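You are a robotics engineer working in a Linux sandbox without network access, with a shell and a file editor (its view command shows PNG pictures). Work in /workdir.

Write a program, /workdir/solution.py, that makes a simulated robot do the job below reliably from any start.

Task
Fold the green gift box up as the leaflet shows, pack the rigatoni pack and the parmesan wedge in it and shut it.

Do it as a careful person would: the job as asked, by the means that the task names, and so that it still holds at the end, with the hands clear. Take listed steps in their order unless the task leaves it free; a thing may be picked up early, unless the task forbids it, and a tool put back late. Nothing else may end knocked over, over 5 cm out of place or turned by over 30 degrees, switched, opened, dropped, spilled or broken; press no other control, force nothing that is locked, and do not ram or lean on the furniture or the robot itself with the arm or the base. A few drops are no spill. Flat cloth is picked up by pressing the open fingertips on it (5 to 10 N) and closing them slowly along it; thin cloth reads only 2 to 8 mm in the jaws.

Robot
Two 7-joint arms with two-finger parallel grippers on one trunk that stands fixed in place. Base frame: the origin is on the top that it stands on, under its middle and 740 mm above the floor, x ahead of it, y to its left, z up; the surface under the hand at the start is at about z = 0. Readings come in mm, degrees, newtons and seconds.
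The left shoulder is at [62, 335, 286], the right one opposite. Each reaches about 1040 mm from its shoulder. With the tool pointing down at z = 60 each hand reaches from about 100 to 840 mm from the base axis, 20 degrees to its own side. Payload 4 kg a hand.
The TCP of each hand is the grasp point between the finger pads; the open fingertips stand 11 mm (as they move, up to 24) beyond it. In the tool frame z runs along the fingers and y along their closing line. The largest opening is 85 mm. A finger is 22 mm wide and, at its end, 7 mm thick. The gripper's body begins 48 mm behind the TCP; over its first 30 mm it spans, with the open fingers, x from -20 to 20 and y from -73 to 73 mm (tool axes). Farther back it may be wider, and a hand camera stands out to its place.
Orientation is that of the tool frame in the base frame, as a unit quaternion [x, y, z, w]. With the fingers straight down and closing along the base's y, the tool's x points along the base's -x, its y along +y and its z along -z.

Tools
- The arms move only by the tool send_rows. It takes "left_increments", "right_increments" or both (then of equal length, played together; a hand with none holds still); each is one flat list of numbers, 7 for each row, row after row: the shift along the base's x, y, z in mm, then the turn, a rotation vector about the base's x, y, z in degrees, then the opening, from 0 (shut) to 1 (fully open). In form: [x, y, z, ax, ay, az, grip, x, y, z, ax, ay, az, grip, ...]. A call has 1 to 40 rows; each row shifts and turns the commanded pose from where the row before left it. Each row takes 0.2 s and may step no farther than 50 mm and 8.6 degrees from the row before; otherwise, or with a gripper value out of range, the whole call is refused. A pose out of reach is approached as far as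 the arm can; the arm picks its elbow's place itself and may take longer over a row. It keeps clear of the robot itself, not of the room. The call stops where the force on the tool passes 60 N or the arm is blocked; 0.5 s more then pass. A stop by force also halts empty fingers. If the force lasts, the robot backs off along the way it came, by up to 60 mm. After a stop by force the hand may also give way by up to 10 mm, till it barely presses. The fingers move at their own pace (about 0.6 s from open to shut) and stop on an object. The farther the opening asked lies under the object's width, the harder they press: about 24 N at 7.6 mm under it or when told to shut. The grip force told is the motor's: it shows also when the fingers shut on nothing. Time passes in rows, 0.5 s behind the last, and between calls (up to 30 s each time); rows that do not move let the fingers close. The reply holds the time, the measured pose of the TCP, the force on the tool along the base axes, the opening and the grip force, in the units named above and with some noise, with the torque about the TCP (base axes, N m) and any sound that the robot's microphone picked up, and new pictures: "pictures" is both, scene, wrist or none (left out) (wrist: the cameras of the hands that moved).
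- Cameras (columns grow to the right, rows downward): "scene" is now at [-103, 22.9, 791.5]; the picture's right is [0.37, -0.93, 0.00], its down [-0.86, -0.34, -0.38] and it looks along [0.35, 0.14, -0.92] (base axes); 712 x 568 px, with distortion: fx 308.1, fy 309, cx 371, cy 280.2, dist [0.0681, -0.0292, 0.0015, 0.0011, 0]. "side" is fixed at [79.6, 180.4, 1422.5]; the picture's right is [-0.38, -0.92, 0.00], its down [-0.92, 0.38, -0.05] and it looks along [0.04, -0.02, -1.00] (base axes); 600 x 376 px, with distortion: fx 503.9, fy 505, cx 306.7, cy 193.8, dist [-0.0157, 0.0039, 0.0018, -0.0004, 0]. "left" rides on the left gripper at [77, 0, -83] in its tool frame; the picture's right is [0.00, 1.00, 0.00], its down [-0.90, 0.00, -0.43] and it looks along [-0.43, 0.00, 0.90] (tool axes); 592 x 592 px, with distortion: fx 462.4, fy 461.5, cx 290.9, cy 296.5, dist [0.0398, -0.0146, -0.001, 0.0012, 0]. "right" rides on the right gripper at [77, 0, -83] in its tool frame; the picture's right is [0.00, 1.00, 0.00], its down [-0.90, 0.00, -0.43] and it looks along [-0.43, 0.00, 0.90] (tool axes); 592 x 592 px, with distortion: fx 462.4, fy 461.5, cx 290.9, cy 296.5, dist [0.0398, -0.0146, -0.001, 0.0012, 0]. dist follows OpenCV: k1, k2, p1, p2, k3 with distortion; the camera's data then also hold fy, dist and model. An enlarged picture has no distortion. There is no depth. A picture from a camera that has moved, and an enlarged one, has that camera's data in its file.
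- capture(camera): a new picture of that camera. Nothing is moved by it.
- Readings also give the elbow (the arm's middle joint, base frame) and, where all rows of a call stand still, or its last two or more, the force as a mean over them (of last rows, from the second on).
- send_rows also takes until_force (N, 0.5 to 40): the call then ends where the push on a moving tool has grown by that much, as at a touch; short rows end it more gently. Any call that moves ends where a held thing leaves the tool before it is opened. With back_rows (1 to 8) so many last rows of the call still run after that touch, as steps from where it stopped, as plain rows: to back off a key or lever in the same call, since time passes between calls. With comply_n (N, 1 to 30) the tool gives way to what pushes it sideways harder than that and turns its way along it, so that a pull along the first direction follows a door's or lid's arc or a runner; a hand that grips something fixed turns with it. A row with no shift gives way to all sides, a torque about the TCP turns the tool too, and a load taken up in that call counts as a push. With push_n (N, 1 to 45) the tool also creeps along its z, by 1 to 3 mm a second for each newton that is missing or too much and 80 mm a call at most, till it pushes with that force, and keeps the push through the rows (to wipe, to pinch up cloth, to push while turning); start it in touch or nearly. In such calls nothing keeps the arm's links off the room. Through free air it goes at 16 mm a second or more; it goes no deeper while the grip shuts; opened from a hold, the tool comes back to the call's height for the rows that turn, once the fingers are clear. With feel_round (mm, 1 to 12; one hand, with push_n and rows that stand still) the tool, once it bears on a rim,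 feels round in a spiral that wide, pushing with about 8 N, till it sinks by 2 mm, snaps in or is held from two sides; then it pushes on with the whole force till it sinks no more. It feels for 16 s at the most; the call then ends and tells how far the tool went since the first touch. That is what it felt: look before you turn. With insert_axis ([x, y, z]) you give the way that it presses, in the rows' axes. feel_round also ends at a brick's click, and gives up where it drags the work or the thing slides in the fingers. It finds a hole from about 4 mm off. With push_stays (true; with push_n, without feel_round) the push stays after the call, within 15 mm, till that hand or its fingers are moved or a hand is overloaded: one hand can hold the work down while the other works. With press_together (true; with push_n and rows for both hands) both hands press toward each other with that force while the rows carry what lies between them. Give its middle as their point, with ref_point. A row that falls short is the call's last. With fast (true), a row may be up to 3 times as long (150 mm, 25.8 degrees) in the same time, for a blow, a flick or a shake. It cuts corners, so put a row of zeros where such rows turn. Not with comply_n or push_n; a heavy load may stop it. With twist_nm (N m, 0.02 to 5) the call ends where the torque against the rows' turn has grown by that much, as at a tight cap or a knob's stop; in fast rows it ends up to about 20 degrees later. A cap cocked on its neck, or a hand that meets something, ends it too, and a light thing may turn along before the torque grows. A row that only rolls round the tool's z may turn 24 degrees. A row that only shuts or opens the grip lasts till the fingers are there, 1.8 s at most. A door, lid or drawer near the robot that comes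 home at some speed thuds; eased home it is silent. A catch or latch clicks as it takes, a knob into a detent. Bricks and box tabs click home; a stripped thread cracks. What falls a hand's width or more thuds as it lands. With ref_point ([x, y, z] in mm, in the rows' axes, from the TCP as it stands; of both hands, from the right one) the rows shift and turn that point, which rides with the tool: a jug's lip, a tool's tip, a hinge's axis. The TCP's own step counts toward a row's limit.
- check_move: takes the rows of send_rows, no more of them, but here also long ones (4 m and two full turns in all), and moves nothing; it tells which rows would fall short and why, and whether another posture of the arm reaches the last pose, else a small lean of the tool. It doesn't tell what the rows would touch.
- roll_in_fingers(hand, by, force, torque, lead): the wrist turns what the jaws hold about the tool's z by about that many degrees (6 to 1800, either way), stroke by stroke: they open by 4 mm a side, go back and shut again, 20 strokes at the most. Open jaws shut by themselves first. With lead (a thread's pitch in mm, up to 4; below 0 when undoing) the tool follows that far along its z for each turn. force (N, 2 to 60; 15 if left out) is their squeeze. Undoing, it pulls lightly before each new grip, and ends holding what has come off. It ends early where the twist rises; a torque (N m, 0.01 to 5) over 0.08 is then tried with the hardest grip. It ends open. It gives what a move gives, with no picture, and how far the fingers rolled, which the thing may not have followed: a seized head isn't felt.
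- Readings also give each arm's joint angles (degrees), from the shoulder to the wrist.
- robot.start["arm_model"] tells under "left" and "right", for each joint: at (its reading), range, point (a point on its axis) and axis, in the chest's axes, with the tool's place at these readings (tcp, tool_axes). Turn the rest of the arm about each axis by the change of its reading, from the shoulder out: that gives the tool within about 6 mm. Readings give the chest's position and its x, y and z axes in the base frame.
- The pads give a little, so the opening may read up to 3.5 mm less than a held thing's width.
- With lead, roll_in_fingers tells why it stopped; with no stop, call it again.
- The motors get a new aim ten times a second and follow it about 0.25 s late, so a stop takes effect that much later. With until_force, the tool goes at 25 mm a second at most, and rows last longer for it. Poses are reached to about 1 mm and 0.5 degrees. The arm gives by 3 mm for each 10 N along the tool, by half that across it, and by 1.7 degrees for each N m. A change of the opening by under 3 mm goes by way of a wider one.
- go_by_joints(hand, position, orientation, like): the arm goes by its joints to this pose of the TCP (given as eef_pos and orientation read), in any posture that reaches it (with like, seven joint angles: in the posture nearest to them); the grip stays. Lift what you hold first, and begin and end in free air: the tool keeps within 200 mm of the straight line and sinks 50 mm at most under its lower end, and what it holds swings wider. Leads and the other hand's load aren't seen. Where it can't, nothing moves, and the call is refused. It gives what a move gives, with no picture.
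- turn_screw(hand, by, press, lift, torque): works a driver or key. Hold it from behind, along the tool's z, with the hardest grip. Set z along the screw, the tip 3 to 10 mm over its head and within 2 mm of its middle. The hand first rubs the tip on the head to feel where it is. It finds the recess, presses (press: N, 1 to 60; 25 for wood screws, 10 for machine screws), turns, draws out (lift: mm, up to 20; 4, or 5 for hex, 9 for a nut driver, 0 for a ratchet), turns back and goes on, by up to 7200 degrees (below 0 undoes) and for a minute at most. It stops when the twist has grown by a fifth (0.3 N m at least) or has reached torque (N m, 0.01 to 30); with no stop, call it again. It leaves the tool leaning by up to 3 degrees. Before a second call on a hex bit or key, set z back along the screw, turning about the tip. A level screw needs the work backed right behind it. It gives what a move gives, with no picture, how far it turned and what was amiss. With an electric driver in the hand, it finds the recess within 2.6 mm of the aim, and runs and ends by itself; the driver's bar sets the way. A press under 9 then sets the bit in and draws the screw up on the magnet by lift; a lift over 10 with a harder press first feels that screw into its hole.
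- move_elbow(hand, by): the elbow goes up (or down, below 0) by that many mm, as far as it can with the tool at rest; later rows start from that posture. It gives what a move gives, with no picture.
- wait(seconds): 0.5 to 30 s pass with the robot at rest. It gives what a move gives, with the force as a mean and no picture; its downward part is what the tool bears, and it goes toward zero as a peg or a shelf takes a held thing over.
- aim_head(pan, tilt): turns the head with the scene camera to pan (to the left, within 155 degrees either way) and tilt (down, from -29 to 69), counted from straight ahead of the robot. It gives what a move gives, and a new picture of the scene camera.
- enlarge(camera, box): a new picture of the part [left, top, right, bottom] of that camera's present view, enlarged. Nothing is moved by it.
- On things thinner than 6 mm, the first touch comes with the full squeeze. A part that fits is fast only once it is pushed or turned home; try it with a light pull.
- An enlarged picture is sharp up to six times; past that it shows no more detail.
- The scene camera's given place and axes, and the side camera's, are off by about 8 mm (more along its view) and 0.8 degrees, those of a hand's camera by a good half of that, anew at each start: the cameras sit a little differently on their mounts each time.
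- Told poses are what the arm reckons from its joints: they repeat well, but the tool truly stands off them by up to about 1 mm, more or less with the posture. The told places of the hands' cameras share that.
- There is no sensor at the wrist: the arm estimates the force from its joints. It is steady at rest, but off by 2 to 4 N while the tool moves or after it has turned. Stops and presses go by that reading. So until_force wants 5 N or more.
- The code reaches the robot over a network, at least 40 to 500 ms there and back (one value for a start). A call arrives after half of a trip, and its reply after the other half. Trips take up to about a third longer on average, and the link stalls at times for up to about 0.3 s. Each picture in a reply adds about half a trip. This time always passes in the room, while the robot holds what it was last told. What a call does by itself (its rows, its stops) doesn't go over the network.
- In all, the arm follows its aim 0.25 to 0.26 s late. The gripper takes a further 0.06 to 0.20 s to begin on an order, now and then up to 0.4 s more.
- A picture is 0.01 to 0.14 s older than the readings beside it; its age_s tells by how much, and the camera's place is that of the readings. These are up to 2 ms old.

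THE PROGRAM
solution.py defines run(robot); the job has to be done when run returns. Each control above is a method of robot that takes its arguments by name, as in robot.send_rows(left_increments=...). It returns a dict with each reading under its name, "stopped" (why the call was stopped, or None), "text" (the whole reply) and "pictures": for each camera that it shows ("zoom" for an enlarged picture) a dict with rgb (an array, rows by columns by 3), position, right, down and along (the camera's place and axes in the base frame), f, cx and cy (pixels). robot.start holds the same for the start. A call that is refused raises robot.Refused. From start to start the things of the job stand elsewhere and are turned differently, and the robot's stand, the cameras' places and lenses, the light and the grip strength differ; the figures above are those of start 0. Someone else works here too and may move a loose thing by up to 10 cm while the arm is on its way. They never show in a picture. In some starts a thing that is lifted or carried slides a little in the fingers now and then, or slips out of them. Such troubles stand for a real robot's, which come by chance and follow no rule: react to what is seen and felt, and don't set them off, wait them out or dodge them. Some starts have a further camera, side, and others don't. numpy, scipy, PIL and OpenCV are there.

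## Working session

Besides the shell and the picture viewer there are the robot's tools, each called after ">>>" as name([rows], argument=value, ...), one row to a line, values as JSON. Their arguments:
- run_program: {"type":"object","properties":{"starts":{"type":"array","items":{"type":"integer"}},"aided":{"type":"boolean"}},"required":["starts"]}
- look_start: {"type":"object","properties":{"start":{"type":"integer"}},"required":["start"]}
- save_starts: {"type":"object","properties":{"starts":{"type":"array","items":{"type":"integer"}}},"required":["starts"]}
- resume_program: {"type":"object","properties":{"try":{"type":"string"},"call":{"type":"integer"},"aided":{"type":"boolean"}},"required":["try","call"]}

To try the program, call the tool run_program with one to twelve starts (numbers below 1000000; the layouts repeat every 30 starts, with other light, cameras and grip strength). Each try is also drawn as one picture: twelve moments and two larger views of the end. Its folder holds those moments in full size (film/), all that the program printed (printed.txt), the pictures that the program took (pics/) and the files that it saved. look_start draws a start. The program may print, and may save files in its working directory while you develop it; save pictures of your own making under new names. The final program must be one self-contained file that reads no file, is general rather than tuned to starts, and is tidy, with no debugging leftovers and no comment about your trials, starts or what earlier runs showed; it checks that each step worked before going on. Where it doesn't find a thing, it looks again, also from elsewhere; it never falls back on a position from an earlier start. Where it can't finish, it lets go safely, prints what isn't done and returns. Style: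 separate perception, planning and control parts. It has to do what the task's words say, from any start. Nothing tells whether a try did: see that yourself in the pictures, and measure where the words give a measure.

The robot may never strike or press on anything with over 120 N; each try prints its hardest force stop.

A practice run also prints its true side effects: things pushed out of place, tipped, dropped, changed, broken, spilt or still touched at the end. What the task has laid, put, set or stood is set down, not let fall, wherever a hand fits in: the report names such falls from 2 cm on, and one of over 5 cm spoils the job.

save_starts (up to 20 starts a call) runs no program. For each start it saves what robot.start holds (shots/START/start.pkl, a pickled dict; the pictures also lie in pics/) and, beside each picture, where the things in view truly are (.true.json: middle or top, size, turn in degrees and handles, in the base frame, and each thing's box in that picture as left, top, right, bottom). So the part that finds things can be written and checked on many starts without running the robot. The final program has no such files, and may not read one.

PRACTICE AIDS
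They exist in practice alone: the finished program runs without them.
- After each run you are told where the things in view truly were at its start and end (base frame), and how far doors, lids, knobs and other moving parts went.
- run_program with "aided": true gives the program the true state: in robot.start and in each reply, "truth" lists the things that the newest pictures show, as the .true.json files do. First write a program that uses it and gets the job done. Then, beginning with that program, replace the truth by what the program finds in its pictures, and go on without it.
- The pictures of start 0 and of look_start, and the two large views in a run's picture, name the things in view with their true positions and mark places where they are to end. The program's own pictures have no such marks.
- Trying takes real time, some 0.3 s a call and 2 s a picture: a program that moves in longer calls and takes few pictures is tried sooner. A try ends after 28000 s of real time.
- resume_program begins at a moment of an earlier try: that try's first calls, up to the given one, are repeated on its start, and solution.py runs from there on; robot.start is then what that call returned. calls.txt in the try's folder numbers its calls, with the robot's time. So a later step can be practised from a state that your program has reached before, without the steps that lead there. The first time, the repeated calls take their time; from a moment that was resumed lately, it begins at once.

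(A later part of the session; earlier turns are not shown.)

```bash
cd /workdir; cat src/head.py src/control.py src/model.py src/sight.py
```

```text
"""Folds the green gift box as its leaflet shows, packs the rigatoni and the parmesan and shuts it."""
import re

import cv2
import numpy as np
from scipy.ndimage import map_coordinates
from scipy.optimize import least_squares
from scipy.spatial.transform import Rotation


def wrapped(degrees):
    return (degrees + 180.0) % 360.0 - 180.0


def sind(degrees):
    return np.sin(np.radians(degrees))


def cosd(degrees):
    return np.cos(np.radians(degrees))
# ---------------------------------------------------------------------------------------------
# Control: hand poses, rows, touch
# ---------------------------------------------------------------------------------------------
# A hand pose is the vector [x, y, z, lean_x, lean_y, facing, gap]: the middle between the ends of
# the fingers, the degrees by which the wrist leans toward +x and +y, the heading of the hand's
# camera (counted on without wrapping, so that the wrist never turns through its stop) and the
# opening in mm.
LEFT, RIGHT = 1, -1
HAND = {LEFT: "left", RIGHT: "right"}
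FULL_GAP = 85.0
HALF_PAD = 11.0
WRIST_TO_TIP = 333.0


class Trouble(Exception):
    """A step that did not work out."""


def shoulder(side):
    return np.array([62.0, side * 335.0, 286.0])


def finger_reach(gap):
    """How far the ends of the fingers stand beyond the TCP."""
    return np.sqrt(57.15 ** 2 - (gap / 2 - 5.3) ** 2) - 33.2


def tool_axes(pose):
    lean = Rotation.from_rotvec([-pose[4], pose[3], 0.0], degrees=True)
    return (lean * Rotation.from_euler("z", pose[5], degrees=True)).as_matrix() @ np.diag([1.0, -1.0, -1.0])


def tcp_of(pose):
    return pose[:3] - tool_axes(pose)[:, 2] * finger_reach(pose[6])


def hand_pose(x, y, z, lean_x=0.0, lean_y=0.0, facing=0.0, gap=0.0):
    return np.array([x, y, z, lean_x, lean_y, facing, gap], float)


def shifted(pose, x=0.0, y=0.0, z=0.0):
    return pose + hand_pose(x, y, z)


def at_height(pose, z):
    return shifted(pose, z=z - pose[2])


def with_gap(pose, gap):
    return np.append(pose[:6], gap)


def withdrawn(pose, by):
    """The pose drawn back along the fingers."""
    return shifted(pose, *(-by * tool_axes(pose)[:, 2]))


def home_pose(side):
    return hand_pose(290.0, side * 215.0, 215.0, facing=side * 90.0, gap=FULL_GAP)


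class Hands:
    """Moves both hands along lists of poses and keeps track of what they were last told."""

    def __init__(self, robot):
        self.robot = robot
        self.reply = robot.start
        self.clicks = 0
        self.aim = {side: self.measured(side, self._facing_by_joints(side)) for side in HAND}

    def _facing_by_joints(self, side):
        x, y = self.read(side, "eef_pos")[:2] - shoulder(side)[:2]
        return np.degrees(np.arctan2(y, x)) - side * self.read(side, "joint angles")[6]

    def read(self, side, name):
        return np.array(self.reply[f"{HAND[side]}_{name}"], float)

    def force(self, side):
        return self.read(side, "contact_force")

    def width(self, side):
        return float(self.read(side, "grip_width"))

    def elbow_astray(self, side):
        return np.abs(self.read(side, "joint angles")[[2, 4]]).max() > 20.0

    def give(self, side):
        """How far the fingers stand off their aim, which tells what pushes on them."""
        return (self.measured(side) - self.aim[side])[:3]

    def measured(self, side, facing_near=None):
        axes = Rotation.from_quat(self.read(side, "orientation")).as_matrix()
        gap = float(np.clip(self.read(side, "grip_width"), 0.0, FULL_GAP))
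        back = -axes[:, 2]
        lean = back[:2] / max(np.hypot(*back[:2]), 1e-9) * np.degrees(np.arccos(np.clip(back[2], -1, 1)))
        camera = Rotation.from_rotvec([lean[1], -lean[0], 0.0], degrees=True).apply(axes[:, 0])
        near = self.aim[side][5] if facing_near is None else facing_near
        facing = near + wrapped(np.degrees(np.arctan2(camera[1], camera[0])) - near)
        return hand_pose(*(self.read(side, "eef_pos") + axes[:, 2] * finger_reach(gap)), *lean, facing, gap)

    def move(self, paths, step=45.0, turn=8.0, carrying=False, **options):
        """Plays the paths {side: pose or list of poses} together, pose by pose."""
        todo = self._subdivided(paths, step, turn)
        while len(next(iter(todo.values()))):
            rows = {f"{HAND[side]}_increments": self._rows([self.aim[side], *line[:40]]) for side, line in todo.items()}
            self.reply = self.robot.send_rows(**rows, **options)
            lines = self.reply["text"].splitlines()
            self.clicks += sum(line.count("click") for line in lines if line.startswith("heard"))
            self.aim |= {side: line[:40][-1] for side, line in todo.items()}
            stop = self.reply["stopped"]
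            if not stop:
                todo = {side: line[40:] for side, line in todo.items()}
                self._check_reach(lines, todo)
                continue
            aims = {side: [aim] for side, aim in self.aim.items()}
            self.aim = {side: with_gap(self.measured(side), aim[6]) for side, aim in self.aim.items()}
            if carrying or "left the tool" not in stop:
                raise Trouble(stop)
            row = int(re.search(r"row (\d+)", stop).group(1))
            todo = self._subdivided(aims | {side: line[row - 1:] for side, line in todo.items()}, step, turn)

    def _check_reach(self, lines, sides):
        for line in lines:
            if "out of reach" in line:
                self.aim |= {side: with_gap(self.measured(side), self.aim[side][6]) for side in sides}
                raise Trouble(line)

    def _subdivided(self, paths, step, turn):
        """The paths from the present aim on, with one pose for each row."""
        paths = {side: np.atleast_2d(path) for side, path in paths.items()}
        lines = {side: [self.aim[side]] for side in paths}
        for i in range(max(len(path) for path in paths.values())):
            legs = {side: (lines[side][-1], path[min(i, len(path) - 1)]) for side, path in paths.items()}
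            count = max(self._rows_needed(a, b, step, turn) for a, b in legs.values())
            for side, (a, b) in legs.items():
                lines[side] += [a + (b - a) * k / count for k in range(1, count + 1)]
        return {side: line[1:] for side, line in lines.items()}

    @staticmethod
    def _rows_needed(a, b, step, turn):
        angle = np.hypot(*(b - a)[3:5]) + abs(b[5] - a[5])
        way = np.linalg.norm((b - a)[:3]) + 0.42 * np.hypot(*(b - a)[3:5]) + 0.2 * abs(b[6] - a[6])
        return max(1, int(np.ceil(way / step - 1e-6)), int(np.ceil(angle / turn - 1e-6)))

    @staticmethod
    def _rows(poses):
        rows = []
        for a, b in zip(poses, poses[1:]):
            turn = Rotation.from_matrix(tool_axes(b) @ tool_axes(a).T).as_rotvec(degrees=True)
            rows += [*(tcp_of(b) - tcp_of(a)), *turn, np.clip(b[6] / FULL_GAP, 0.0, 1.0)]
        return [round(float(value), 4) for value in rows]

    def wait(self, seconds):
        self.reply = self.robot.wait(seconds=float(seconds))

    def go_by_joints(self, side, pose):
        """Goes through free air to the pose, into a posture with the elbow up and the wrist unwound."""
        pose = with_gap(pose, self.aim[side][6])
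        x, y = (pose[:3] - WRIST_TO_TIP * tool_axes(pose)[:, 2] - shoulder(side))[:2]
        azimuth = np.degrees(np.arctan2(y, x))
        self.reply = self.robot.go_by_joints(
            hand=HAND[side], position=tcp_of(pose).tolist(),
            orientation=Rotation.from_matrix(tool_axes(pose)).as_quat().tolist(),
            like=[-side * azimuth, 8.0, 0.0, 127.0, 0.0, 45.0, side * (azimuth - pose[5])])
        self.aim[side] = pose


# ---------------------------------------------------------------------------------------------
# The box: panels, creases and where they stand
# ---------------------------------------------------------------------------------------------
# Box frame: the origin lies under the middle of the floor, u points to the lid, v to the left.
CARD = 3.0
HALF_DEPTH, HALF_WIDTH = 54.2, 88.2
WALL, LID, TUCK = 63.0, 104.6, 56.0
LID_HINGE = HALF_DEPTH + WALL
TUCK_HINGE = LID_HINGE + LID
EAR_HINGE, EAR = 85.0, 49.5
WING_HINGE, WING = 77.0, 55.0
STRIP = 6.8
INNER_HINGE = HALF_WIDTH + WALL + STRIP
STRIP_MIDDLE = INNER_HINGE - STRIP / 2
INNER = 63.0


def _creases():
    """{panel: (parent, a point on its crease, the way the flat panel points from there)}"""
    creases = {"front": ("floor", (-HALF_DEPTH, 0.0), (-1.0, 0.0)),
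               "back": ("floor", (HALF_DEPTH, 0.0), (1.0, 0.0)),
               "lid": ("back", (LID_HINGE, 0.0), (1.0, 0.0)),
               "tuck": ("lid", (TUCK_HINGE, 0.0), (1.0, 0.0))}
    for side, name in HAND.items():
        for panel, parent, v in (("front ear", "front", EAR_HINGE), ("back ear", "back", EAR_HINGE),
                                 ("wing", "lid", WING_HINGE), ("outer", "floor", HALF_WIDTH),
                                 ("strip", f"{name} outer", HALF_WIDTH + WALL),
                                 ("inner", f"{name} strip", INNER_HINGE)):
            creases[f"{name} {panel}"] = (parent, (0.0, side * v), (0.0, float(side)))
    return creases


def _outlines():
    """{panel: corners of the flat panel}"""
    def both_sides(half):
        return half + [(u, -v) for u, v in reversed(half)]

    end = TUCK_HINGE + TUCK
    outlines = {"floor": both_sides([(-HALF_DEPTH, HALF_WIDTH), (HALF_DEPTH, HALF_WIDTH)]),
                "front": both_sides([(-LID_HINGE, EAR_HINGE), (-HALF_DEPTH, EAR_HINGE)]),
                "back": both_sides([(HALF_DEPTH, EAR_HINGE), (LID_HINGE, EAR_HINGE)]),
                "lid": both_sides([(LID_HINGE, WING_HINGE), (TUCK_HINGE, WING_HINGE)]),
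                "tuck": both_sides([(TUCK_HINGE, 73.0)] + [(end - 17 + 17 * sind(a), 56 + 17 * cosd(a))
                                                          for a in (0, 30, 60, 90)])}
    ear = [(58.8, EAR_HINGE), (62.2, 134.5), (101.2, 134.5), (116.2, 109.0), (118.2, EAR_HINGE)]
    halves = {"back ear": ear, "front ear": [(-u, v) for u, v in ear],
              "wing": [(120.5, WING_HINGE), (122.0, 85.0), (126.0, 95.0), (132.5, 104.0), (141.5, 114.0),
                       (152.5, 123.0), (166.5, 132.0), (199.0, 132.0), (218.0, WING_HINGE)],
              "outer": [(-57.0, HALF_WIDTH), (-57.0, HALF_WIDTH + WALL), (57.0, HALF_WIDTH + WALL), (57.0, HALF_WIDTH)],
              "strip": [(-57.0, HALF_WIDTH + WALL), (-57.0, INNER_HINGE), (57.0, INNER_HINGE), (57.0, HALF_WIDTH + WALL)],
              "inner": [(-53.0, INNER_HINGE), (-50.0, INNER_HINGE + INNER), (50.0, INNER_HINGE + INNER),
                        (53.0, INNER_HINGE)]}
    for side, name in HAND.items():
        outlines.update({f"{name} {panel}": [(u, side * v) for u, v in half] for panel, half in halves.items()})
    return {panel: np.array(corners) for panel, corners in outlines.items()}


CREASES = _creases()
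OUTLINES = _outlines()


class Box:
    """Where the box stands and how far each crease is folded, in degrees."""

    def __init__(self, x, y, yaw, folds=None):
        self.x, self.y, self.yaw = float(x), float(y), float(yaw)
        self.folds = {panel: 0.0 for panel in CREASES} | (folds or {})

    def moved_to(self, x, y, yaw):
        return Box(x, y, yaw, self.folds)

    def folded(self, folds):
        return Box(self.x, self.y, self.yaw, self.folds | folds)

    def frames(self):
        """{panel: 4 x 4 matrix from the flat blank's coordinates to the base frame}"""
        floor = np.eye(4)
        floor[:3, :3] = Rotation.from_euler("z", self.yaw, degrees=True).as_matrix()
        floor[:2, 3] = self.x, self.y
        frames = {"floor": floor}
        for panel, (parent, point, way) in CREASES.items():
            turn = np.eye(4)
            turn[:3, :3] = cv2.Rodrigues(np.array([way[1], -way[0], 0.0]) * np.radians(self.folds[panel]))[0]
            pivot = np.array([*point, CARD / 2])
            turn[:3, 3] = pivot - turn[:3, :3] @ pivot
            frames[panel] = frames[parent] @ turn
        return frames

    def spot(self, panel, u, v, z=CARD / 2):
        """Where a point of the flat blank is now, in the box frame."""
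        return (self.moved_to(0.0, 0.0, 0.0).frames()[panel] @ [u, v, z, 1.0])[:3]

    def local(self, point):
        """A point of the base frame in the box frame."""
        x, y = point[0] - self.x, point[1] - self.y
        return np.array([x * cosd(self.yaw) + y * sind(self.yaw), y * cosd(self.yaw) - x * sind(self.yaw), point[2]])

    def pose(self, u, v, z, lean_u=0.0, lean_v=0.0, facing=0.0, gap=0.0):
        """A hand pose given in the box frame."""
        turn = np.array([[cosd(self.yaw), -sind(self.yaw)], [sind(self.yaw), cosd(self.yaw)]])
        return hand_pose(*(turn @ [u, v] + [self.x, self.y]), z, *(turn @ [lean_u, lean_v]), facing + self.yaw, gap)
# ---------------------------------------------------------------------------------------------
# Perception: what the pictures show
# ---------------------------------------------------------------------------------------------
class View:
    """One picture. `errors` holds for each camera how it sits off its told pose: [turn (deg), shift (mm)]."""

    def __init__(self, camera, picture, errors):
        self.camera, self.errors = camera, errors
        self.told_position = np.array(picture["position"], float)
        self.told_axes = np.array([picture["right"], picture["down"], picture["along"]], float)
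        self.mount = np.eye(3) if camera == "scene" else self.told_axes
        self.focal = np.array([picture["f"], picture.get("fy", picture["f"])])
        self.centre = np.array([picture["cx"], picture["cy"]])
        self.distortion = picture.get("dist", np.zeros(5))
        rgb = cv2.GaussianBlur(picture["rgb"].astype(np.float32), (0, 0), 0.8)
        darkest = rgb.min(axis=2)
        white = np.median(rgb[darkest >= np.percentile(darkest, 80)], axis=0)
        red, green, blue = np.moveaxis(rgb / white, 2, 0)
        self.size = red.shape
        self.tint = green - red
        self.green = (np.minimum(green - red, green - 0.9 * blue) / (green + 0.02) > 0.17).astype(np.float32)
        self.yellow = (((red - blue) / (red + 0.05) > 0.2) & (red > 0.93 * green) & (red < 1.6 * green) & (red > 0.2)).astype(np.float32)
        self.brown = np.clip(red - green, 0.0, None)

    @property
    def position(self):
        return self.told_position + self.errors[self.camera][3:] @ self.mount

    def project(self, points):
        """Pixels (column, row) of points of the base frame."""
        turn = cv2.Rodrigues(np.radians(self.errors[self.camera][:3] @ self.mount))[0]
        local = (points - self.position) @ turn @ self.told_axes.T
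        x, y = np.moveaxis(np.clip(local[..., :2] / np.maximum(local[..., 2:], 1.0), -1.6, 1.6), -1, 0)
        k1, k2, p1, p2, k3 = self.distortion
        r2 = np.minimum(x * x + y * y, 2.6)
        radial = 1 + r2 * (k1 + r2 * (k2 + r2 * k3))
        bent = np.stack([x * radial + 2 * p1 * x * y + p2 * (r2 + 2 * x * x),
                         y * radial + p1 * (r2 + 2 * y * y) + 2 * p2 * x * y], axis=-1)
        return bent * self.focal + self.centre

    def pixels_per_mm(self, points):
        return self.focal[0] / np.maximum((points - self.position) @ self.told_axes[2], 1.0)

    def shows(self, pixels):
        return ((pixels > 2) & (pixels < np.array(self.size[::-1]) - 3)).all(axis=-1)

    @staticmethod
    def sample(image, pixels):
        return map_coordinates(image, [pixels[..., 1], pixels[..., 0]], order=1)

    def face_height(self, frame):
        """Which face of a panel is turned toward the camera."""
        return CARD if (self.position - frame[:3, 3]) @ frame[:3, 2] > CARD / 2 else 0.0

    def faces(self, box):
        """{panel: corners of the face that is turned toward the camera}"""
        return {panel: placed(frame, OUTLINES[panel], self.face_height(frame)) for panel, frame in box.frames().items()}

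    def silhouette(self, box):
        return filled(self.size, [self.project(face) for face in self.faces(box).values()])


class Plan:
    """A level grid of points round (x, y), for pictures as seen from straight above."""

    def __init__(self, x, y, half_x, half_y, step, z=0.0):
        self.corner, self.step = np.array([x - half_x, y - half_y]), step
        xs, ys = np.arange(0.0, 2 * half_x + 1e-6, step), np.arange(0.0, 2 * half_y + 1e-6, step)
        self.points = np.stack(np.broadcast_arrays(xs[None, :] + x - half_x, ys[:, None] + y - half_y, z), axis=-1)

    def of(self, view, image):
        return view.sample(image, view.project(self.points))

    def place(self, cells):
        return self.corner + self.step * np.asarray(cells, float)


def placed(frame, flat_points, z):
    return flat_points @ frame[:3, :2].T + frame[:3, 2] * z + frame[:3, 3]


def filled(size, polygons):
    mask = np.zeros(size, np.float32)
    for polygon in polygons:
        cv2.fillPoly(mask, [np.round(polygon * 8).astype(np.int32)], 1.0, shift=3)
    return mask


def _edge_samples(spacing=5.0):
    """{panel: (points along its outline, their outward normals)}"""
    samples = {}
    for panel, corners in OUTLINES.items():
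        sense = np.sign(cv2.contourArea(corners.astype(np.float32), oriented=True))
        points, normals = [], []
        for a, b in zip(corners, np.roll(corners, -1, axis=0)):
            length = np.linalg.norm(b - a)
            count = max(1, int((length - 4.0) / spacing))
            points += [a + (b - a) * (0.5 + (k - (count - 1) / 2) * spacing / length) for k in range(count)]
            normals += [sense * np.array([b[1] - a[1], a[0] - b[0]]) / length] * count
        samples[panel] = np.array(points), np.array(normals)
    return samples


EDGE_SAMPLES = _edge_samples()


class Outline:
    """Where one view shows green end, looked for within `reach` mm of the outline that `box` would have."""

    def __init__(self, view, box, reach):
        self.view = view
        frames = box.frames()
        self.heights = {panel: view.face_height(frame) for panel, frame in frames.items()}
        points = self._points(frames, 0.0, 0.0)
        pixels, scale = view.project(points), view.pixels_per_mm(points)
        along = view.project(self._points(frames, 0.0, 1.0)) - pixels
        normals = along[:, ::-1] * [1, -1] / np.maximum(np.linalg.norm(along, axis=1, keepdims=True), 1e-6)
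        width = ((view.project(self._points(frames, 1.0, 0.0)) - pixels) * normals).sum(axis=1) / scale
        normals *= (np.sign(width) * scale)[:, None]
        body = view.silhouette(box)
        bare = view.sample(body, pixels + 3.0 * normals) + view.sample(body, pixels + 7.0 * normals) == 0
        expected = bare & (np.abs(width) > 0.2) & view.shows(pixels + 4.0 * normals) & view.shows(pixels - 4.0 * normals)

        offsets = np.arange(-reach - 3.0, reach + 3.01, 0.25)
        lines = pixels[expected, None] + offsets[:, None] * normals[expected, None]
        tint, green = view.sample(view.tint, lines), view.sample(view.green, lines)
        fall = (tint[:, 8:-16] - tint[:, 16:-8]) * (green[:, :-24] > 0.5) * (green[:, 24:] < 0.5) * view.shows(lines[:, 24:])
        fall = np.maximum(fall, 0.0)
        best = (fall * (1.0 - 0.5 * np.abs(offsets[12:-12]) / reach)).argmax(axis=1)
        weights = fall * (np.abs(np.arange(fall.shape[1]) - best[:, None]) <= 4)
        found = fall.max(axis=1) > 0.02
        offset = (weights @ offsets[12:-12])[found] / weights.sum(axis=1)[found]

        self.expected = int(expected.sum())
        self.chosen = np.flatnonzero(expected)[found]
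        self.seen = pixels[self.chosen] + offset[:, None] * normals[self.chosen]
        self.normals = normals[self.chosen] / scale[self.chosen, None] ** 2

    def _points(self, frames, out, along):
        return np.vstack([placed(frames[panel], points + out * normals + along * normals[:, ::-1] * [1, -1], self.heights[panel])
                          for panel, (points, normals) in EDGE_SAMPLES.items()])

    def misses(self, frames):
        """How many mm the outline of the panels in these frames lies outside of the one seen."""
        pixels = self.view.project(self._points(frames, 0.0, 0.0)[self.chosen])
        return ((pixels - self.seen) * self.normals).sum(axis=1)


def search_box(view, guess, yaws):
    """Where, turned by one of `yaws`, a box folded like `guess` covers most of the green."""
    step, half = 4.0, 300.0
    plan = Plan(250.0, 0.0, 350.0 + half, 420.0 + half, step)
    green = plan.of(view, view.green - 0.25).astype(np.float32)
    eye, cells = view.position, int(2 * half / step) + 1
    results = []
    for yaw in yaws:
        shadows = [eye[:2] + (face - eye)[:, :2] * eye[2] / (eye[2] - face[:, 2:])
                   for face in view.faces(guess.moved_to(guess.x, guess.y, yaw)).values()]
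        shape = filled((cells, cells), [(shadow - [guess.x, guess.y] + half) / step for shadow in shadows])
        rim = cv2.dilate(shape, np.ones((9, 9))) - shape
        _, score, _, cell = cv2.minMaxLoc(cv2.matchTemplate(green, shape - rim, cv2.TM_CCORR))
        results.append((score, *(plan.place(cell) + half), yaw))
    return guess.moved_to(*max(results)[1:])


def fit_box(views, box, creases=(), cameras=(), reaches=(12.0, 6.0, 3.0, 2.0)):
    """Fits the box's place, the given creases and the given cameras' errors to the outlines seen.
    Returns the box and the share of its outline that was seen where it should be."""
    errors = views[0].errors
    start = np.hstack([box.x, box.y, box.yaw, *(box.folds[crease] for crease in creases), *(errors[name] for name in cameras)])
    prior = np.hstack([start[:3 + len(creases)], np.zeros(6 * len(cameras))])
    spread = np.hstack([50.0, 50.0, 20.0, [10.0] * len(creases), [0.6, 0.6, 0.6, 6.0, 6.0, 6.0] * len(cameras)])

    def applied(values):
        errors.update(zip(cameras, values[3 + len(creases):].reshape(-1, 6).copy()))
        return box.moved_to(*values[:3]).folded(dict(zip(creases, values[3:])))

    def misses(values):
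        frames = applied(values).frames()
        return np.hstack([outline.misses(frames) for outline in outlines])

    def residuals(values):
        miss = misses(values) / (reach / 4)
        return np.hstack([miss / (1 + miss ** 2) ** 0.25, (values - prior) / spread])

    values = start
    for reach in reaches:
        outlines = [Outline(view, applied(values), reach) for view in views]
        values = least_squares(residuals, values, x_scale=spread, xtol=1e-5, ftol=1e-4, max_nfev=15).x
    share = (np.abs(misses(values)) < 1.2).sum() / max(1, sum(outline.expected for outline in outlines))
    return applied(values), share
```

```bash
cd /workdir; cat src/plan.py src/steps.py
```

```text
# ---------------------------------------------------------------------------------------------
# Planning: hand poses and paths
# ---------------------------------------------------------------------------------------------
def on_flap(radius, angle):
    """(out, up) from its crease of a point on the underside of a flap folded by `angle`."""
    return np.array([radius * cosd(angle) + CARD / 2 * sind(angle),
                     radius * sind(angle) + CARD / 2 * (1 - cosd(angle))])


def lifting_arc(length, angles, squeeze):
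    """(out, up) of fingers that press `squeeze` mm into a flap's edge and raise it."""
    return [on_flap(length, a) - squeeze * np.array([cosd(a), sind(a) / 2]) for a in angles]


def flap_pose(box, flap, side, out, up, aside=0.0):
    """The sides of both fingers toward the edge of a flap, `out` from its crease.
    As `aside` goes to 1 the fingers draw together on their own side, to leave room for the other hand."""
    if flap == "inner":
        return box.pose(0.0, side * (STRIP_MIDDLE + out + HALF_PAD), up, lean_v=side * 1.0, facing=side * -90.0, gap=10.0)
    _, (hinge, _), (way, _) = CREASES[flap]
    return box.pose(hinge + way * (out + HALF_PAD), side * 44.0 * aside, up, lean_u=way * 1.5, lean_v=side * 4.0 * aside,
                    facing=side * -180.0, gap=FULL_GAP - 70.0 * aside)


# For each fold angle of an ear: the height of the fingers, their leans along u and v and their facing.
# They keep the gripper's linkage off the ear's top edge and, at the back, under the lid's wing.
EAR_POSTURES = {-1: np.array([(-32, 12, -19, 0, -190), (10, 12, -21, 0, -195), (35, 17, -19, 3, -195), (60, 25, -11, 6, -190),
                              (90, 30, 0, 9, -180), (120, 22, 10, 9, -180), (155, 11, 17, 6, -180)], float),
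                1: np.array([(-40, 17, 0, 50, -155), (30, 17, 0, 44, -155), (60, 22, 0, 28, -165), (90, 28, -4, 14, -175),
                             (120, 22, -10, 9, -180), (155, 11, -15, 6, -180)], float)}


def ear_pose(box, wall, side, angle, radius=36.0):
    """Shut fingers against the outer face of an ear folded by `angle`; wall is 1 at the back, -1 in front."""
    z, lean_u, lean_v, facing = (np.interp(angle, EAR_POSTURES[wall][:, 0], column) for column in EAR_POSTURES[wall].T[1:])
    along, outward = np.array([-wall * sind(angle), cosd(angle)]), np.array([wall * cosd(angle), sind(angle)])
    hinge = np.array([wall * (HALF_DEPTH + z * cosd(box.folds["back" if wall > 0 else "front"])), EAR_HINGE])
    u, v = hinge + radius * along + (CARD / 2 + np.abs(outward) @ [HALF_PAD, 10.0]) * outward
    return box.pose(u, side * v, z, lean_u, side * lean_v, side * facing)


def straddle_pose(box, side, v, z, lean, gap, outer):
    """Fingers across a side wall, with the end of the outer or the inner pad at (v, z)."""
    half = (-1 if outer else 1) * gap / 2
    return box.pose(0.0, side * (v + half * cosd(lean)), z - half * sind(lean), 8.0, side * lean, side * -178.0, gap)


def lid_pose(box, side, back, lid, lean=0.0, depth=-9.5, gap=0.0, du=0.0):
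    """The fingers `depth` below the tuck flap's crease, with the back wall and the lid folded by these angles."""
    u = HALF_DEPTH + WALL * cosd(back) + LID * cosd(back + lid) - depth * sind(lean)
    z = CARD / 2 + WALL * sind(back) + LID * sind(back + lid) - depth * cosd(lean)
    return box.pose(u + du, side * 25.0, z, lean_u=lean, facing=side * -90.0, gap=gap)


def station(side, facing):
    """A pose in free air beside the box, where a hand waits and turns."""
    return hand_pose(280.0, side * 210.0, 215.0, facing=side * facing, gap=0.0)




def tuck_pinch(box, side, facing, lid, lean, above=9.0, gap=0.0):
    """Fingers across the tuck flap of the standing box, their ends `above` its crease."""
    u, _, z = box.folded({"lid": lid}).spot("lid", TUCK_HINGE, 0.0)
    return box.pose(u + above * sind(lean), side * 35.0, z + above * cosd(lean), lean, side * 6.0, side * facing, gap)


def wing_pose(box, side, angle, radius=42.0):
    """Shut fingers against the outer face of a wing of the upright lid."""
    hinge = box.spot("back", LID_HINGE, 0.0)
    along, outward = np.array([-sind(angle), cosd(angle)]), np.array([cosd(angle), sind(angle)])
    u, v = [hinge[0], WING_HINGE] + radius * along + (CARD / 2 + np.abs(outward) @ [HALF_PAD, 9.0]) * outward
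    lean_u, lean_v = np.interp(angle, [0.0, 90.0, 160.0], [2.0, -5.0, -16.0]), np.interp(angle, [60.0, 160.0], [8.0, 13.0])
    return box.pose(u, side * v, hinge[2] + 63.0, lean_u, side * lean_v, side * -180.0)


def corner_pose(box, side, lid, tuck, on_lid, on_tuck, clear=0.0):
    """One finger end on the lid and one on the tuck flap, so far from the crease between them."""
    folded = box.folded({"lid": lid, "tuck": tuck})
    rear, front = folded.spot("lid", TUCK_HINGE - on_lid, 0.0, 0.0), folded.spot("tuck", TUCK_HINGE + on_tuck, 0.0, -clear)
    (u, _, z), (du, _, dz) = (rear + front) / 2, rear - front
    return box.pose(u, side * 38.0, z, np.degrees(np.arctan2(-dz, du)), side * 3.0, side * -90.0, np.hypot(du, dz))


def hook_pose(box, side, lid, lean, on_lid=14.0, gap=FULL_GAP):
    """Open fingers over the tuck flap, the farther one against the back of the lid."""
    u, _, z = box.folded({"lid": lid}).spot("lid", TUCK_HINGE - on_lid, 0.0, 0.0)
    return box.pose(u - gap / 2 * cosd(lean), side * 38.0, z + gap / 2 * sind(lean), lean, side * 3.0, side * -90.0, gap)


def wall_top_pose(box, side):
    """Open fingers on the top of a finished side wall, clear of the lid."""
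    return box.pose(-2.0, side * 93.0, WALL + CARD + 1.0, lean_v=side * 16.0, facing=side * 90.0, gap=70.0)
# ---------------------------------------------------------------------------------------------
# The steps of the job
# ---------------------------------------------------------------------------------------------
def stand_by(hands, facings):
    """Brings the hands {side: facing, as for the left hand} to their stations."""
    hands.move({side: np.append(station(side, 0.0)[:5], hands.aim[side][5:]) for side in facings})
    for side, facing in facings.items():
        if abs(hands.aim[side][5] - side * facing) > 1.0 or hands.elbow_astray(side):
            hands.go_by_joints(side, station(side, facing))


def press_down(hands, side, pose, via=(), depth=4.0):
    """Sets shut fingers on the card at `pose` and leaves them pressing."""
    hands.move({side: [*via, at_height(pose, 16.0)]})
    hands.move({side: at_height(pose, -depth)}, step=7)


def pushed_out(hands, side, box, flap):
    """How far the edge of a flap holds the fingers off their aim."""
    outward = flap_pose(box, flap, side, 1.0, 0.0) - flap_pose(box, flap, side, 0.0, 0.0)
    return float(hands.give(side) @ outward[:3])


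def feel_edge(hands, side, box, flap, length):
    """Finds the table and the edge of a flat flap by touch: (height of the table, length of the flap)."""
    hands.move({side: [flap_pose(box, flap, side, length + 8, up) for up in (5.0, -1.5)]}, step=7)
    table = hands.measured(side)[2] - 0.2
    for out in length - np.array([4.0, 7.0, 10.0]):
        hands.move({side: [at_height(hands.aim[side], table), flap_pose(box, flap, side, out, table)]}, step=4)
        if pushed_out(hands, side, box, flap) > 2.2:  # dry
            return table, out + pushed_out(hands, side, box, flap)
    raise Trouble(f"the edge of the {flap} was not felt")


def lift_edge(hands, side, box, flap, length, angle, squeezes):
    """Lifts a flat flap by friction on its edge, so far that it stays off the table when let go."""
    for squeeze in squeezes:
        table, felt = feel_edge(hands, side, box, flap, length)
        arc = [flap_pose(box, flap, side, out, up + table)
               for out, up in lifting_arc(felt, np.arange(0.0, angle + 1, 4.0), squeeze)]
        hands.move({side: arc[:9]}, step=8)
        held = pushed_out(hands, side, box, flap) > 1.3
        show(hands, f'{flap} table {table:.1f} felt {felt:.1f} held {held}', [side])  # dev
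        if held:
            hands.move({side: arc[9:]}, step=8)
        hands.move({side: flap_pose(box, flap, side, felt + 6, hands.aim[side][2])}, step=12)
        if held:  # dry
            return felt
    raise Trouble(f"the {flap} slipped off the fingers")


def raise_flap(hands, side, box, flap, length):
    """Lifts the front wall or the tuck flap off the table, then gets behind it and stands it up."""
    felt = lift_edge(hands, side, box, flap, length, 40.0, (6.5, 8.0, 5.5, 9.0, 7.0))
    hands.move({side: flap_pose(box, flap, side, felt + 6, 2.0)}, step=12)
    show(hands, 'let go', [side])  # dev
    angles = range(12, 93, 8)
    hands.move({side: [flap_pose(box, flap, side, out, up - np.interp(a, [50, 90], [9, 16]), np.interp(a, [55, 90], [0, 1]))
                       for a, (out, up) in zip(angles, lifting_arc(felt, angles, 2.5))]}, step=9)
    show(hands, 'again', [side])  # dev


def stand_up_tuck(hands, box, side):
    """Raises the tuck flap and leaves it pinched by `side`, as a handle for the whole blank."""
    other = -side
    hold = box.pose(160.0, other * 32.0, 0.0, lean_v=other * 21.0, facing=other * 90.0)
    press_down(hands, other, hold, via=[at_height(hold, max(60.0, hands.aim[other][2]))], depth=8.0)
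    show(hands, 'hold', [other])  # dev
    above = flap_pose(box, "tuck", side, TUCK + 8, 120.0)
    hands.move({side: [box.pose(TUCK_HINGE + 40, side * 130.0, 200.0, facing=side * -150.0, gap=FULL_GAP), above,
                       at_height(above, 10.0)]})
    raise_flap(hands, side, box, "tuck", TUCK)
    hands.move({side: [flap_pose(box, "tuck", side, *on_flap(40.0, a), aside=1.0) for a in (100, 112)]}, step=8)
    hands.move({side: [flap_pose(box, "tuck", side, *point, aside=1.0) for point in ((10.0, 45.0), (25.0, 75.0))]}, step=15)
    show(hands, 'tuck up', [side])  # dev
    hands.move({side: [lid_pose(box, side, 0, 0, depth=-75.0, gap=70.0, du=20.0),
                       lid_pose(box, side, 0, 0, depth=-28.0, gap=70.0, du=15.0)]})
    hands.move({side: [lid_pose(box, side, 0, 0, depth=-28.0, gap=20.0), lid_pose(box, side, 0, 0, gap=16.0),
                       *[lid_pose(box, side, 0, 0)] * 3]}, step=8)
    show(hands, 'pinched')  # dev
    if not 1.0 < hands.width(side) < 7.0:
        raise Trouble("the tuck flap is not between the fingers")
    hands.move({other: [withdrawn(hands.aim[other], 30.0), hand_pose(215.0, other * 105.0, 50.0, facing=other * 60.0)]})


def fold_back(hands, box, side):
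    """With the tuck flap pinched: creases the back wall well past upright and brings it back."""
    other = -side
    hold = box.pose(35.0, other * 185.0, 0.0, lean_u=6.0, facing=other * 60.0)
    press_down(hands, other, hold, via=[at_height(hold, 45.0)], depth=5.0)
    hands.move({side: [lid_pose(box, side, *angles)
                       for angles in ((5, 8), (20, 16), (42, 20), (64, 26), (64, 26, 28), (64, 26))]}, step=20)
    show(hands, 'up', [side])  # dev
    hands.move({side: [lid_pose(box, side, 64, 26, gap=56.0, du=-26.0)]}, step=6)  # dev
    show(hands, 'open', [side])  # dev
    hands.move({side: [lid_pose(box, side, 64, 26, depth=11.0, gap=56.0, du=-26.0)]}, step=6)  # dev
    show(hands, 'down', [side])  # dev
    hands.move({side: [lid_pose(box, side, 64, 26, depth=11.0, gap=14.0, du=-5.0),
                       *[lid_pose(box, side, 64, 26, depth=11.0)] * 3]}, step=6)
    show(hands, 'deep', [side])  # dev
    if not 1.0 < hands.width(side) < 8.0:
        raise Trouble("the lid is not between the fingers")
    for leg in ([(78, 8, 8), (90, -5, 12), (105, -20, 10)], [(122, -32, 2), (136, -40, -5)], [(150, -48, -10)], [(158, -52, -13)]):
        hands.move({side: [lid_pose(box, side, *angles, depth=11.0) for angles in leg]}, step=10)
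        show(hands, str(leg[-1]), [side])  # dev
    hands.wait(15)
    show(hands, 'held', [side])  # dev
    hands.move({side: [lid_pose(box, side, *angles, depth=11.0)
                       for angles in ((140, -44, -6), (120, -32, 2), (104, -22, 8), (90, -12, 12))]}, step=10)
    hands.move({other: [at_height(hands.aim[other], 40.0), home_pose(other)]})


def carry_by_lid(hands, goal, side):
    there = lid_pose(goal, side, 90, -12, 12, depth=11.0)
    hands.move({side: [shifted(hands.aim[side], z=4.0), shifted(there, z=4.0), there]}, step=12)
    show(hands, 'carried', [side])  # dev
    hands.move({side: [with_gap(there, 60.0)] * 2 + [withdrawn(with_gap(there, 60.0), 80.0)]})


def fold_front(hands, box, side):
    """Raises the front wall and creases it well past upright."""
    other = -side
    above = flap_pose(box, "front", side, WALL + 8, 200.0)
    hands.move({side: [box.pose(-40.0, side * 30.0, 265.0, facing=side * -120.0, gap=FULL_GAP), above,
                       at_height(above, 10.0)]})
    hold = box.pose(22.0, other * 30.0, 0.0, lean_u=-3.0, lean_v=other * 25.0, facing=side * 168.0)
    press_down(hands, other, hold, depth=11.0,
               via=[box.pose(20.0, other * 200.0, 170.0, facing=side * 150.0), withdrawn(hold, 110.0)])
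    show(hands, 'hold', [other], q=True)  # dev
    raise_flap(hands, side, box, "front", WALL - 1)
    for leg in ((100, 115, 130), (140,), (148,), (156,)):
        hands.move({side: [flap_pose(box, "front", side, *on_flap(48.0, a), aside=1.0) for a in leg]}, step=7)
        show(hands, str(leg[-1]), [side])  # dev
    hands.wait(15)
    show(hands, 'held', [side])  # dev
    hands.move({side: [*(flap_pose(box, "front", side, *on_flap(48.0, a), aside=1.0) for a in (135, 115, 95, 75)),
                       flap_pose(box, "front", side, 16.0, 90.0, aside=1.0)]}, step=12)
    hands.move({other: withdrawn(hands.aim[other], 100.0)})


def shift_by_front(hands, box, goal, side):
    """Pinches the front wall and slides the box to `goal`."""
    def pinch(at, z, gap):
        return at.pose(-HALF_DEPTH, side * 42.0, z, lean_v=side * 10.0, facing=side * -90.0, gap=gap)

    stand_by(hands, {side: -90.0})
    hands.move({side: [pinch(box, 110.0, 50.0), pinch(box, 42.0, 50.0)]})
    hands.move({side: [pinch(box, 42.0, 0.0)] * 4})
    if not 1.0 < hands.width(side) < 7.0:
        raise Trouble("the front wall is not between the fingers")
    hands.move({side: [pinch(box, 43.0, 0.0), pinch(goal, 43.0, 0.0), pinch(goal, 42.0, 0.0)]}, step=12)
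    hands.move({side: [*[pinch(goal, 42.0, 30.0)] * 2, pinch(goal, 100.0, 30.0)]})


def fold_ears(hands, box, side, last):
    """Creases both ears of one side almost flat against their walls, so that they stay across the box."""
    other = -side
    stand_by(hands, {side: -180.0, other: -180.0})
    hold = box.pose(0.0, other * HALF_WIDTH, 0.0, facing=other * -180.0, gap=FULL_GAP)
    press_down(hands, other, hold, via=[at_height(hold, 100.0)], depth=9.0)
    show(hands, 'hold', [other], q=True)  # dev
    for wall in (-1, 1):
        start = ear_pose(box, wall, side, EAR_POSTURES[wall][0, 0])
        outside = shifted(start, y=side * 30.0 * (wall > 0))
        hands.move({side: [at_height(outside, 90.0), outside, start]})
        for leg in ((-16, 0, 16, 32, 48), (64, 80, 96, 112, 128, 140, 152)):
            hands.move({side: [ear_pose(box, wall, side, a) for a in leg]}, step=12)
            show(hands, str(leg[-1]), [side])  # dev
        hands.wait(8)
        hands.move({side: [ear_pose(box, wall, side, a) for a in (125, 100, 80, 62)]}, step=15)
        hands.move({side: withdrawn(hands.aim[side], 85.0)})
        show(hands, 'ear free', [side])  # dev
    if last:
        for wall in (-1, 1):
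            stand_wall_upright(hands, box, side, wall)
    hands.move({other: at_height(hold, 100.0)})


def stand_wall_upright(hands, box, side, wall):
    """Pinches a wall's folded ear and draws the wall a little past upright."""
    name = "back" if wall > 0 else "front"
    ear = f"{HAND[side]} {name} ear"

    def pinch(angle, gap):
        u, v, z = box.folded({name: angle, ear: 90.0}).spot(ear, wall * (HALF_DEPTH + 32.0), side * (EAR_HINGE + 34.0))
        return box.pose(u, v, z, lean_u=wall * (82.0 - angle), facing=side * -180.0, gap=gap)

    start = pinch(79.0, 40.0)
    hands.move({side: [at_height(start, 100.0), start, *[with_gap(start, 0.0)] * 4]})
    hands.move({side: [pinch(a, 0.0) for a in np.linspace(79.0, 97.0, 5)]}, step=8)
    show(hands, 'pulled', [side])  # dev
    hands.move({side: [*[pinch(97.0, 40.0)] * 3, at_height(pinch(97.0, 40.0), 100.0)]})


def roll_side(hands, box, side):
    """Raises a side wall, rolls its inner wall over the ears and presses the tabs home."""
    other = -side
    stand_by(hands, {side: -90.0, other: 90.0})
    hold = box.pose(-2.0, other * 42.0, 0.0, lean_v=other * 10.0, facing=other * 90.0, gap=10.0)
    press_down(hands, other, hold, via=[at_height(hold, 100.0)], depth=9.0)
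    show(hands, 'hold', [other], q=True)  # dev
    length = INNER + STRIP / 2
    above = flap_pose(box, "inner", side, length + 8, 90.0)
    hands.move({side: [above, at_height(above, 10.0)]})
    lift_edge(hands, side, box, "inner", length, 75.0, (4.5, 6.0, 3.5, 7.0, 5.0))
    show(hands, 'I free', [side], q=True)  # dev
    hands.move({side: [straddle_pose(box, side, 240.0, 70.0, 0.0, 0.0, False), straddle_pose(box, side, 240.0, 12.0, 0.0, 0.0, False)]})
    hands.move({side: [straddle_pose(box, side, *point, False) for point in
                       ((228, 12, 0, 0), (200, 34, 0, 0), (166, 65, 8, 20), (136, 82, 18, 40), (92, 87, 30, 50), (56, 77, 32, 46))]}, step=12)
    show(hands, 'over', [side])  # dev
    hands.move({side: [straddle_pose(box, side, HALF_WIDTH + CARD / 2, *point, True)
                       for point in ((45, 25, 49), (35, 15, 43), (27, 6, 30))]}, step=6)

    def astride(u, z, lean, gap):
        return box.pose(u, side * (HALF_WIDTH - STRIP / 2), z, lean_u=lean, facing=side * -178.0, gap=gap)

    hands.move({side: [astride(0.0, 24.0, 8.0, 14.0), astride(0.0, 24.0, 8.0, 10.0), astride(20.0, 22.0, -35.0, 10.0)]}, step=10)
    show(hands, 'astride', [side], q=True)  # dev
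    clicks = hands.clicks
    for z in (7, 3, -1, -4):
        hands.move({side: astride(20.0, z, -35.0, 9.0)}, step=4)
        show(hands, f'press {z}', [side])  # dev
        if hands.clicks >= clicks + 2:
            break
    hands.move({side: [astride(20.0, 24.0, -35.0, 9.0), *[astride(20.0, 26.0, -35.0, 30.0)] * 2, astride(20.0, 100.0, -20.0, 30.0)]}, step=15)
    hands.move({other: at_height(hold, 110.0)})


def pinch_tuck(hands, box, side, facing):
    """Takes the tuck flap of the standing box and holds the lid upright with it."""
    lid, upright = box.folds["lid"], 90.0 - box.folds["back"]
    start = shifted(tuck_pinch(box, side, facing, lid, 6.0, gap=64.0), x=7.0)
    hands.move({side: [withdrawn(start, 70.0), start]})
    hands.move({side: [tuck_pinch(box, side, facing, lid + 4.0, 12.0, gap=20.0), *[tuck_pinch(box, side, facing, lid + 4.0, 12.0)] * 3]}, step=10)
    if not 1.0 < hands.width(side) < 7.0:
        raise Trouble("the tuck flap is not between the fingers")
    hands.move({side: [tuck_pinch(box, side, facing, angle, lean, above=4.0)
                       for angle, lean in zip(np.linspace(lid + 4.0, upright, 4), (12.0, 8.0, 4.0, 0.0))]}, step=6)
    show(hands, 'upright', [side], q=True)  # dev


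def fold_wing(hands, box, side):
    """While the other hand holds the lid upright: creases a wing almost flat against the lid."""
    start = wing_pose(box, side, -22.0)
    hands.move({side: [withdrawn(start, 70.0), start]})
    for leg in ((0, 20, 40, 60, 80), (100, 120, 140, 162)):
        hands.move({side: [wing_pose(box, side, angle) for angle in leg]}, step=12)
        show(hands, str(leg[-1]))  # dev
    hands.wait(10)
    hands.move({side: [*(wing_pose(box, side, angle) for angle in (135, 110, 90, 70)), withdrawn(wing_pose(box, side, 70), 70.0)]}, step=15)
    show(hands, 'wing free')  # dev


def let_go_of_tuck(hands, side):
    opened = with_gap(hands.aim[side], 64.0)
    hands.move({side: [opened, opened, withdrawn(opened, 75.0)]}, step=20)


def hold_wall_top(hands, box, side):
    top = wall_top_pose(box, side)
    hands.move({side: [withdrawn(top, 120.0), withdrawn(top, 10.0)]})
    hands.move({side: shifted(top, z=-16.0)}, step=6)
    show(hands, 'wall top', [side], q=True)  # dev


def crease_tuck(hands, box, side):
    """With the tuck flap pinched: tips the lid back and the hand forward, which bends the flap."""
    upright = 90.0 - box.folds["back"]
    for leg in (((-10, -12), (-22, -25)), ((-34, -40), (-46, -55))):
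        hands.move({side: [tuck_pinch(box, side, -90.0, upright - 3 + lid, lean) for lid, lean in leg]}, step=14)
        show(hands, f'crease {leg[-1]}')  # dev
    hands.wait(4)
    hands.move({side: [tuck_pinch(box, side, -90.0, upright - 3 + lid, lean) for lid, lean in ((-34, -45), (-22, -38), (-10, -38))]}, step=14)
    let_go_of_tuck(hands, side)
    show(hands, 'creased', [side], q=True)  # dev


def close_lid(hands, box, side):
    """Draws the lid down with one finger while the other steers the tuck flap in behind the front wall."""
    lid = box.folds["back"] + box.folds["lid"] - 90.0
    box = box.folded({"back": 90.0})
    start = hook_pose(box, side, lid - 8.0, 0.0)
    hands.move({side: [shifted(start, z=75.0), start]})
    for leg in (((lid + 8, 0), (10, 6)), ((25, 14),), ((40, 22),)):
        hands.move({side: [hook_pose(box, side, *point) for point in leg]}, step=14)
        show(hands, f'hook {leg[-1]}')  # dev
    for point in ((43, 52, 18, 42, 8), (45, 72, 22, 40), (48, 92, 30, 38), (52, 110, 40, 36), (60, 110, 42, 34), (69, 108, 44, 31)):
        hands.move({side: corner_pose(box, side, *point)}, step=6)
        show(hands, f'corner {point}', [side])  # dev
    for lid, lean, gap, z in ((70, 4, 50, 0), (70, 18, 44, 0), (82, 14, 30, 0), (88, 0, 26, 0), (90, 0, 26, -3), (90, 0, 26, -7)):
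        hands.move({side: shifted(hook_pose(box, side, lid, lean, on_lid=44.0, gap=gap), z=z)}, step=6)
        show(hands, f'press {lid:.0f}', [side])  # dev
    hands.wait(5)
    hands.move({side: shifted(hands.aim[side], z=20.0)}, step=5)
    show(hands, 'off', [side])  # dev
    hands.move({side: shifted(hands.aim[side], z=80.0)})
```

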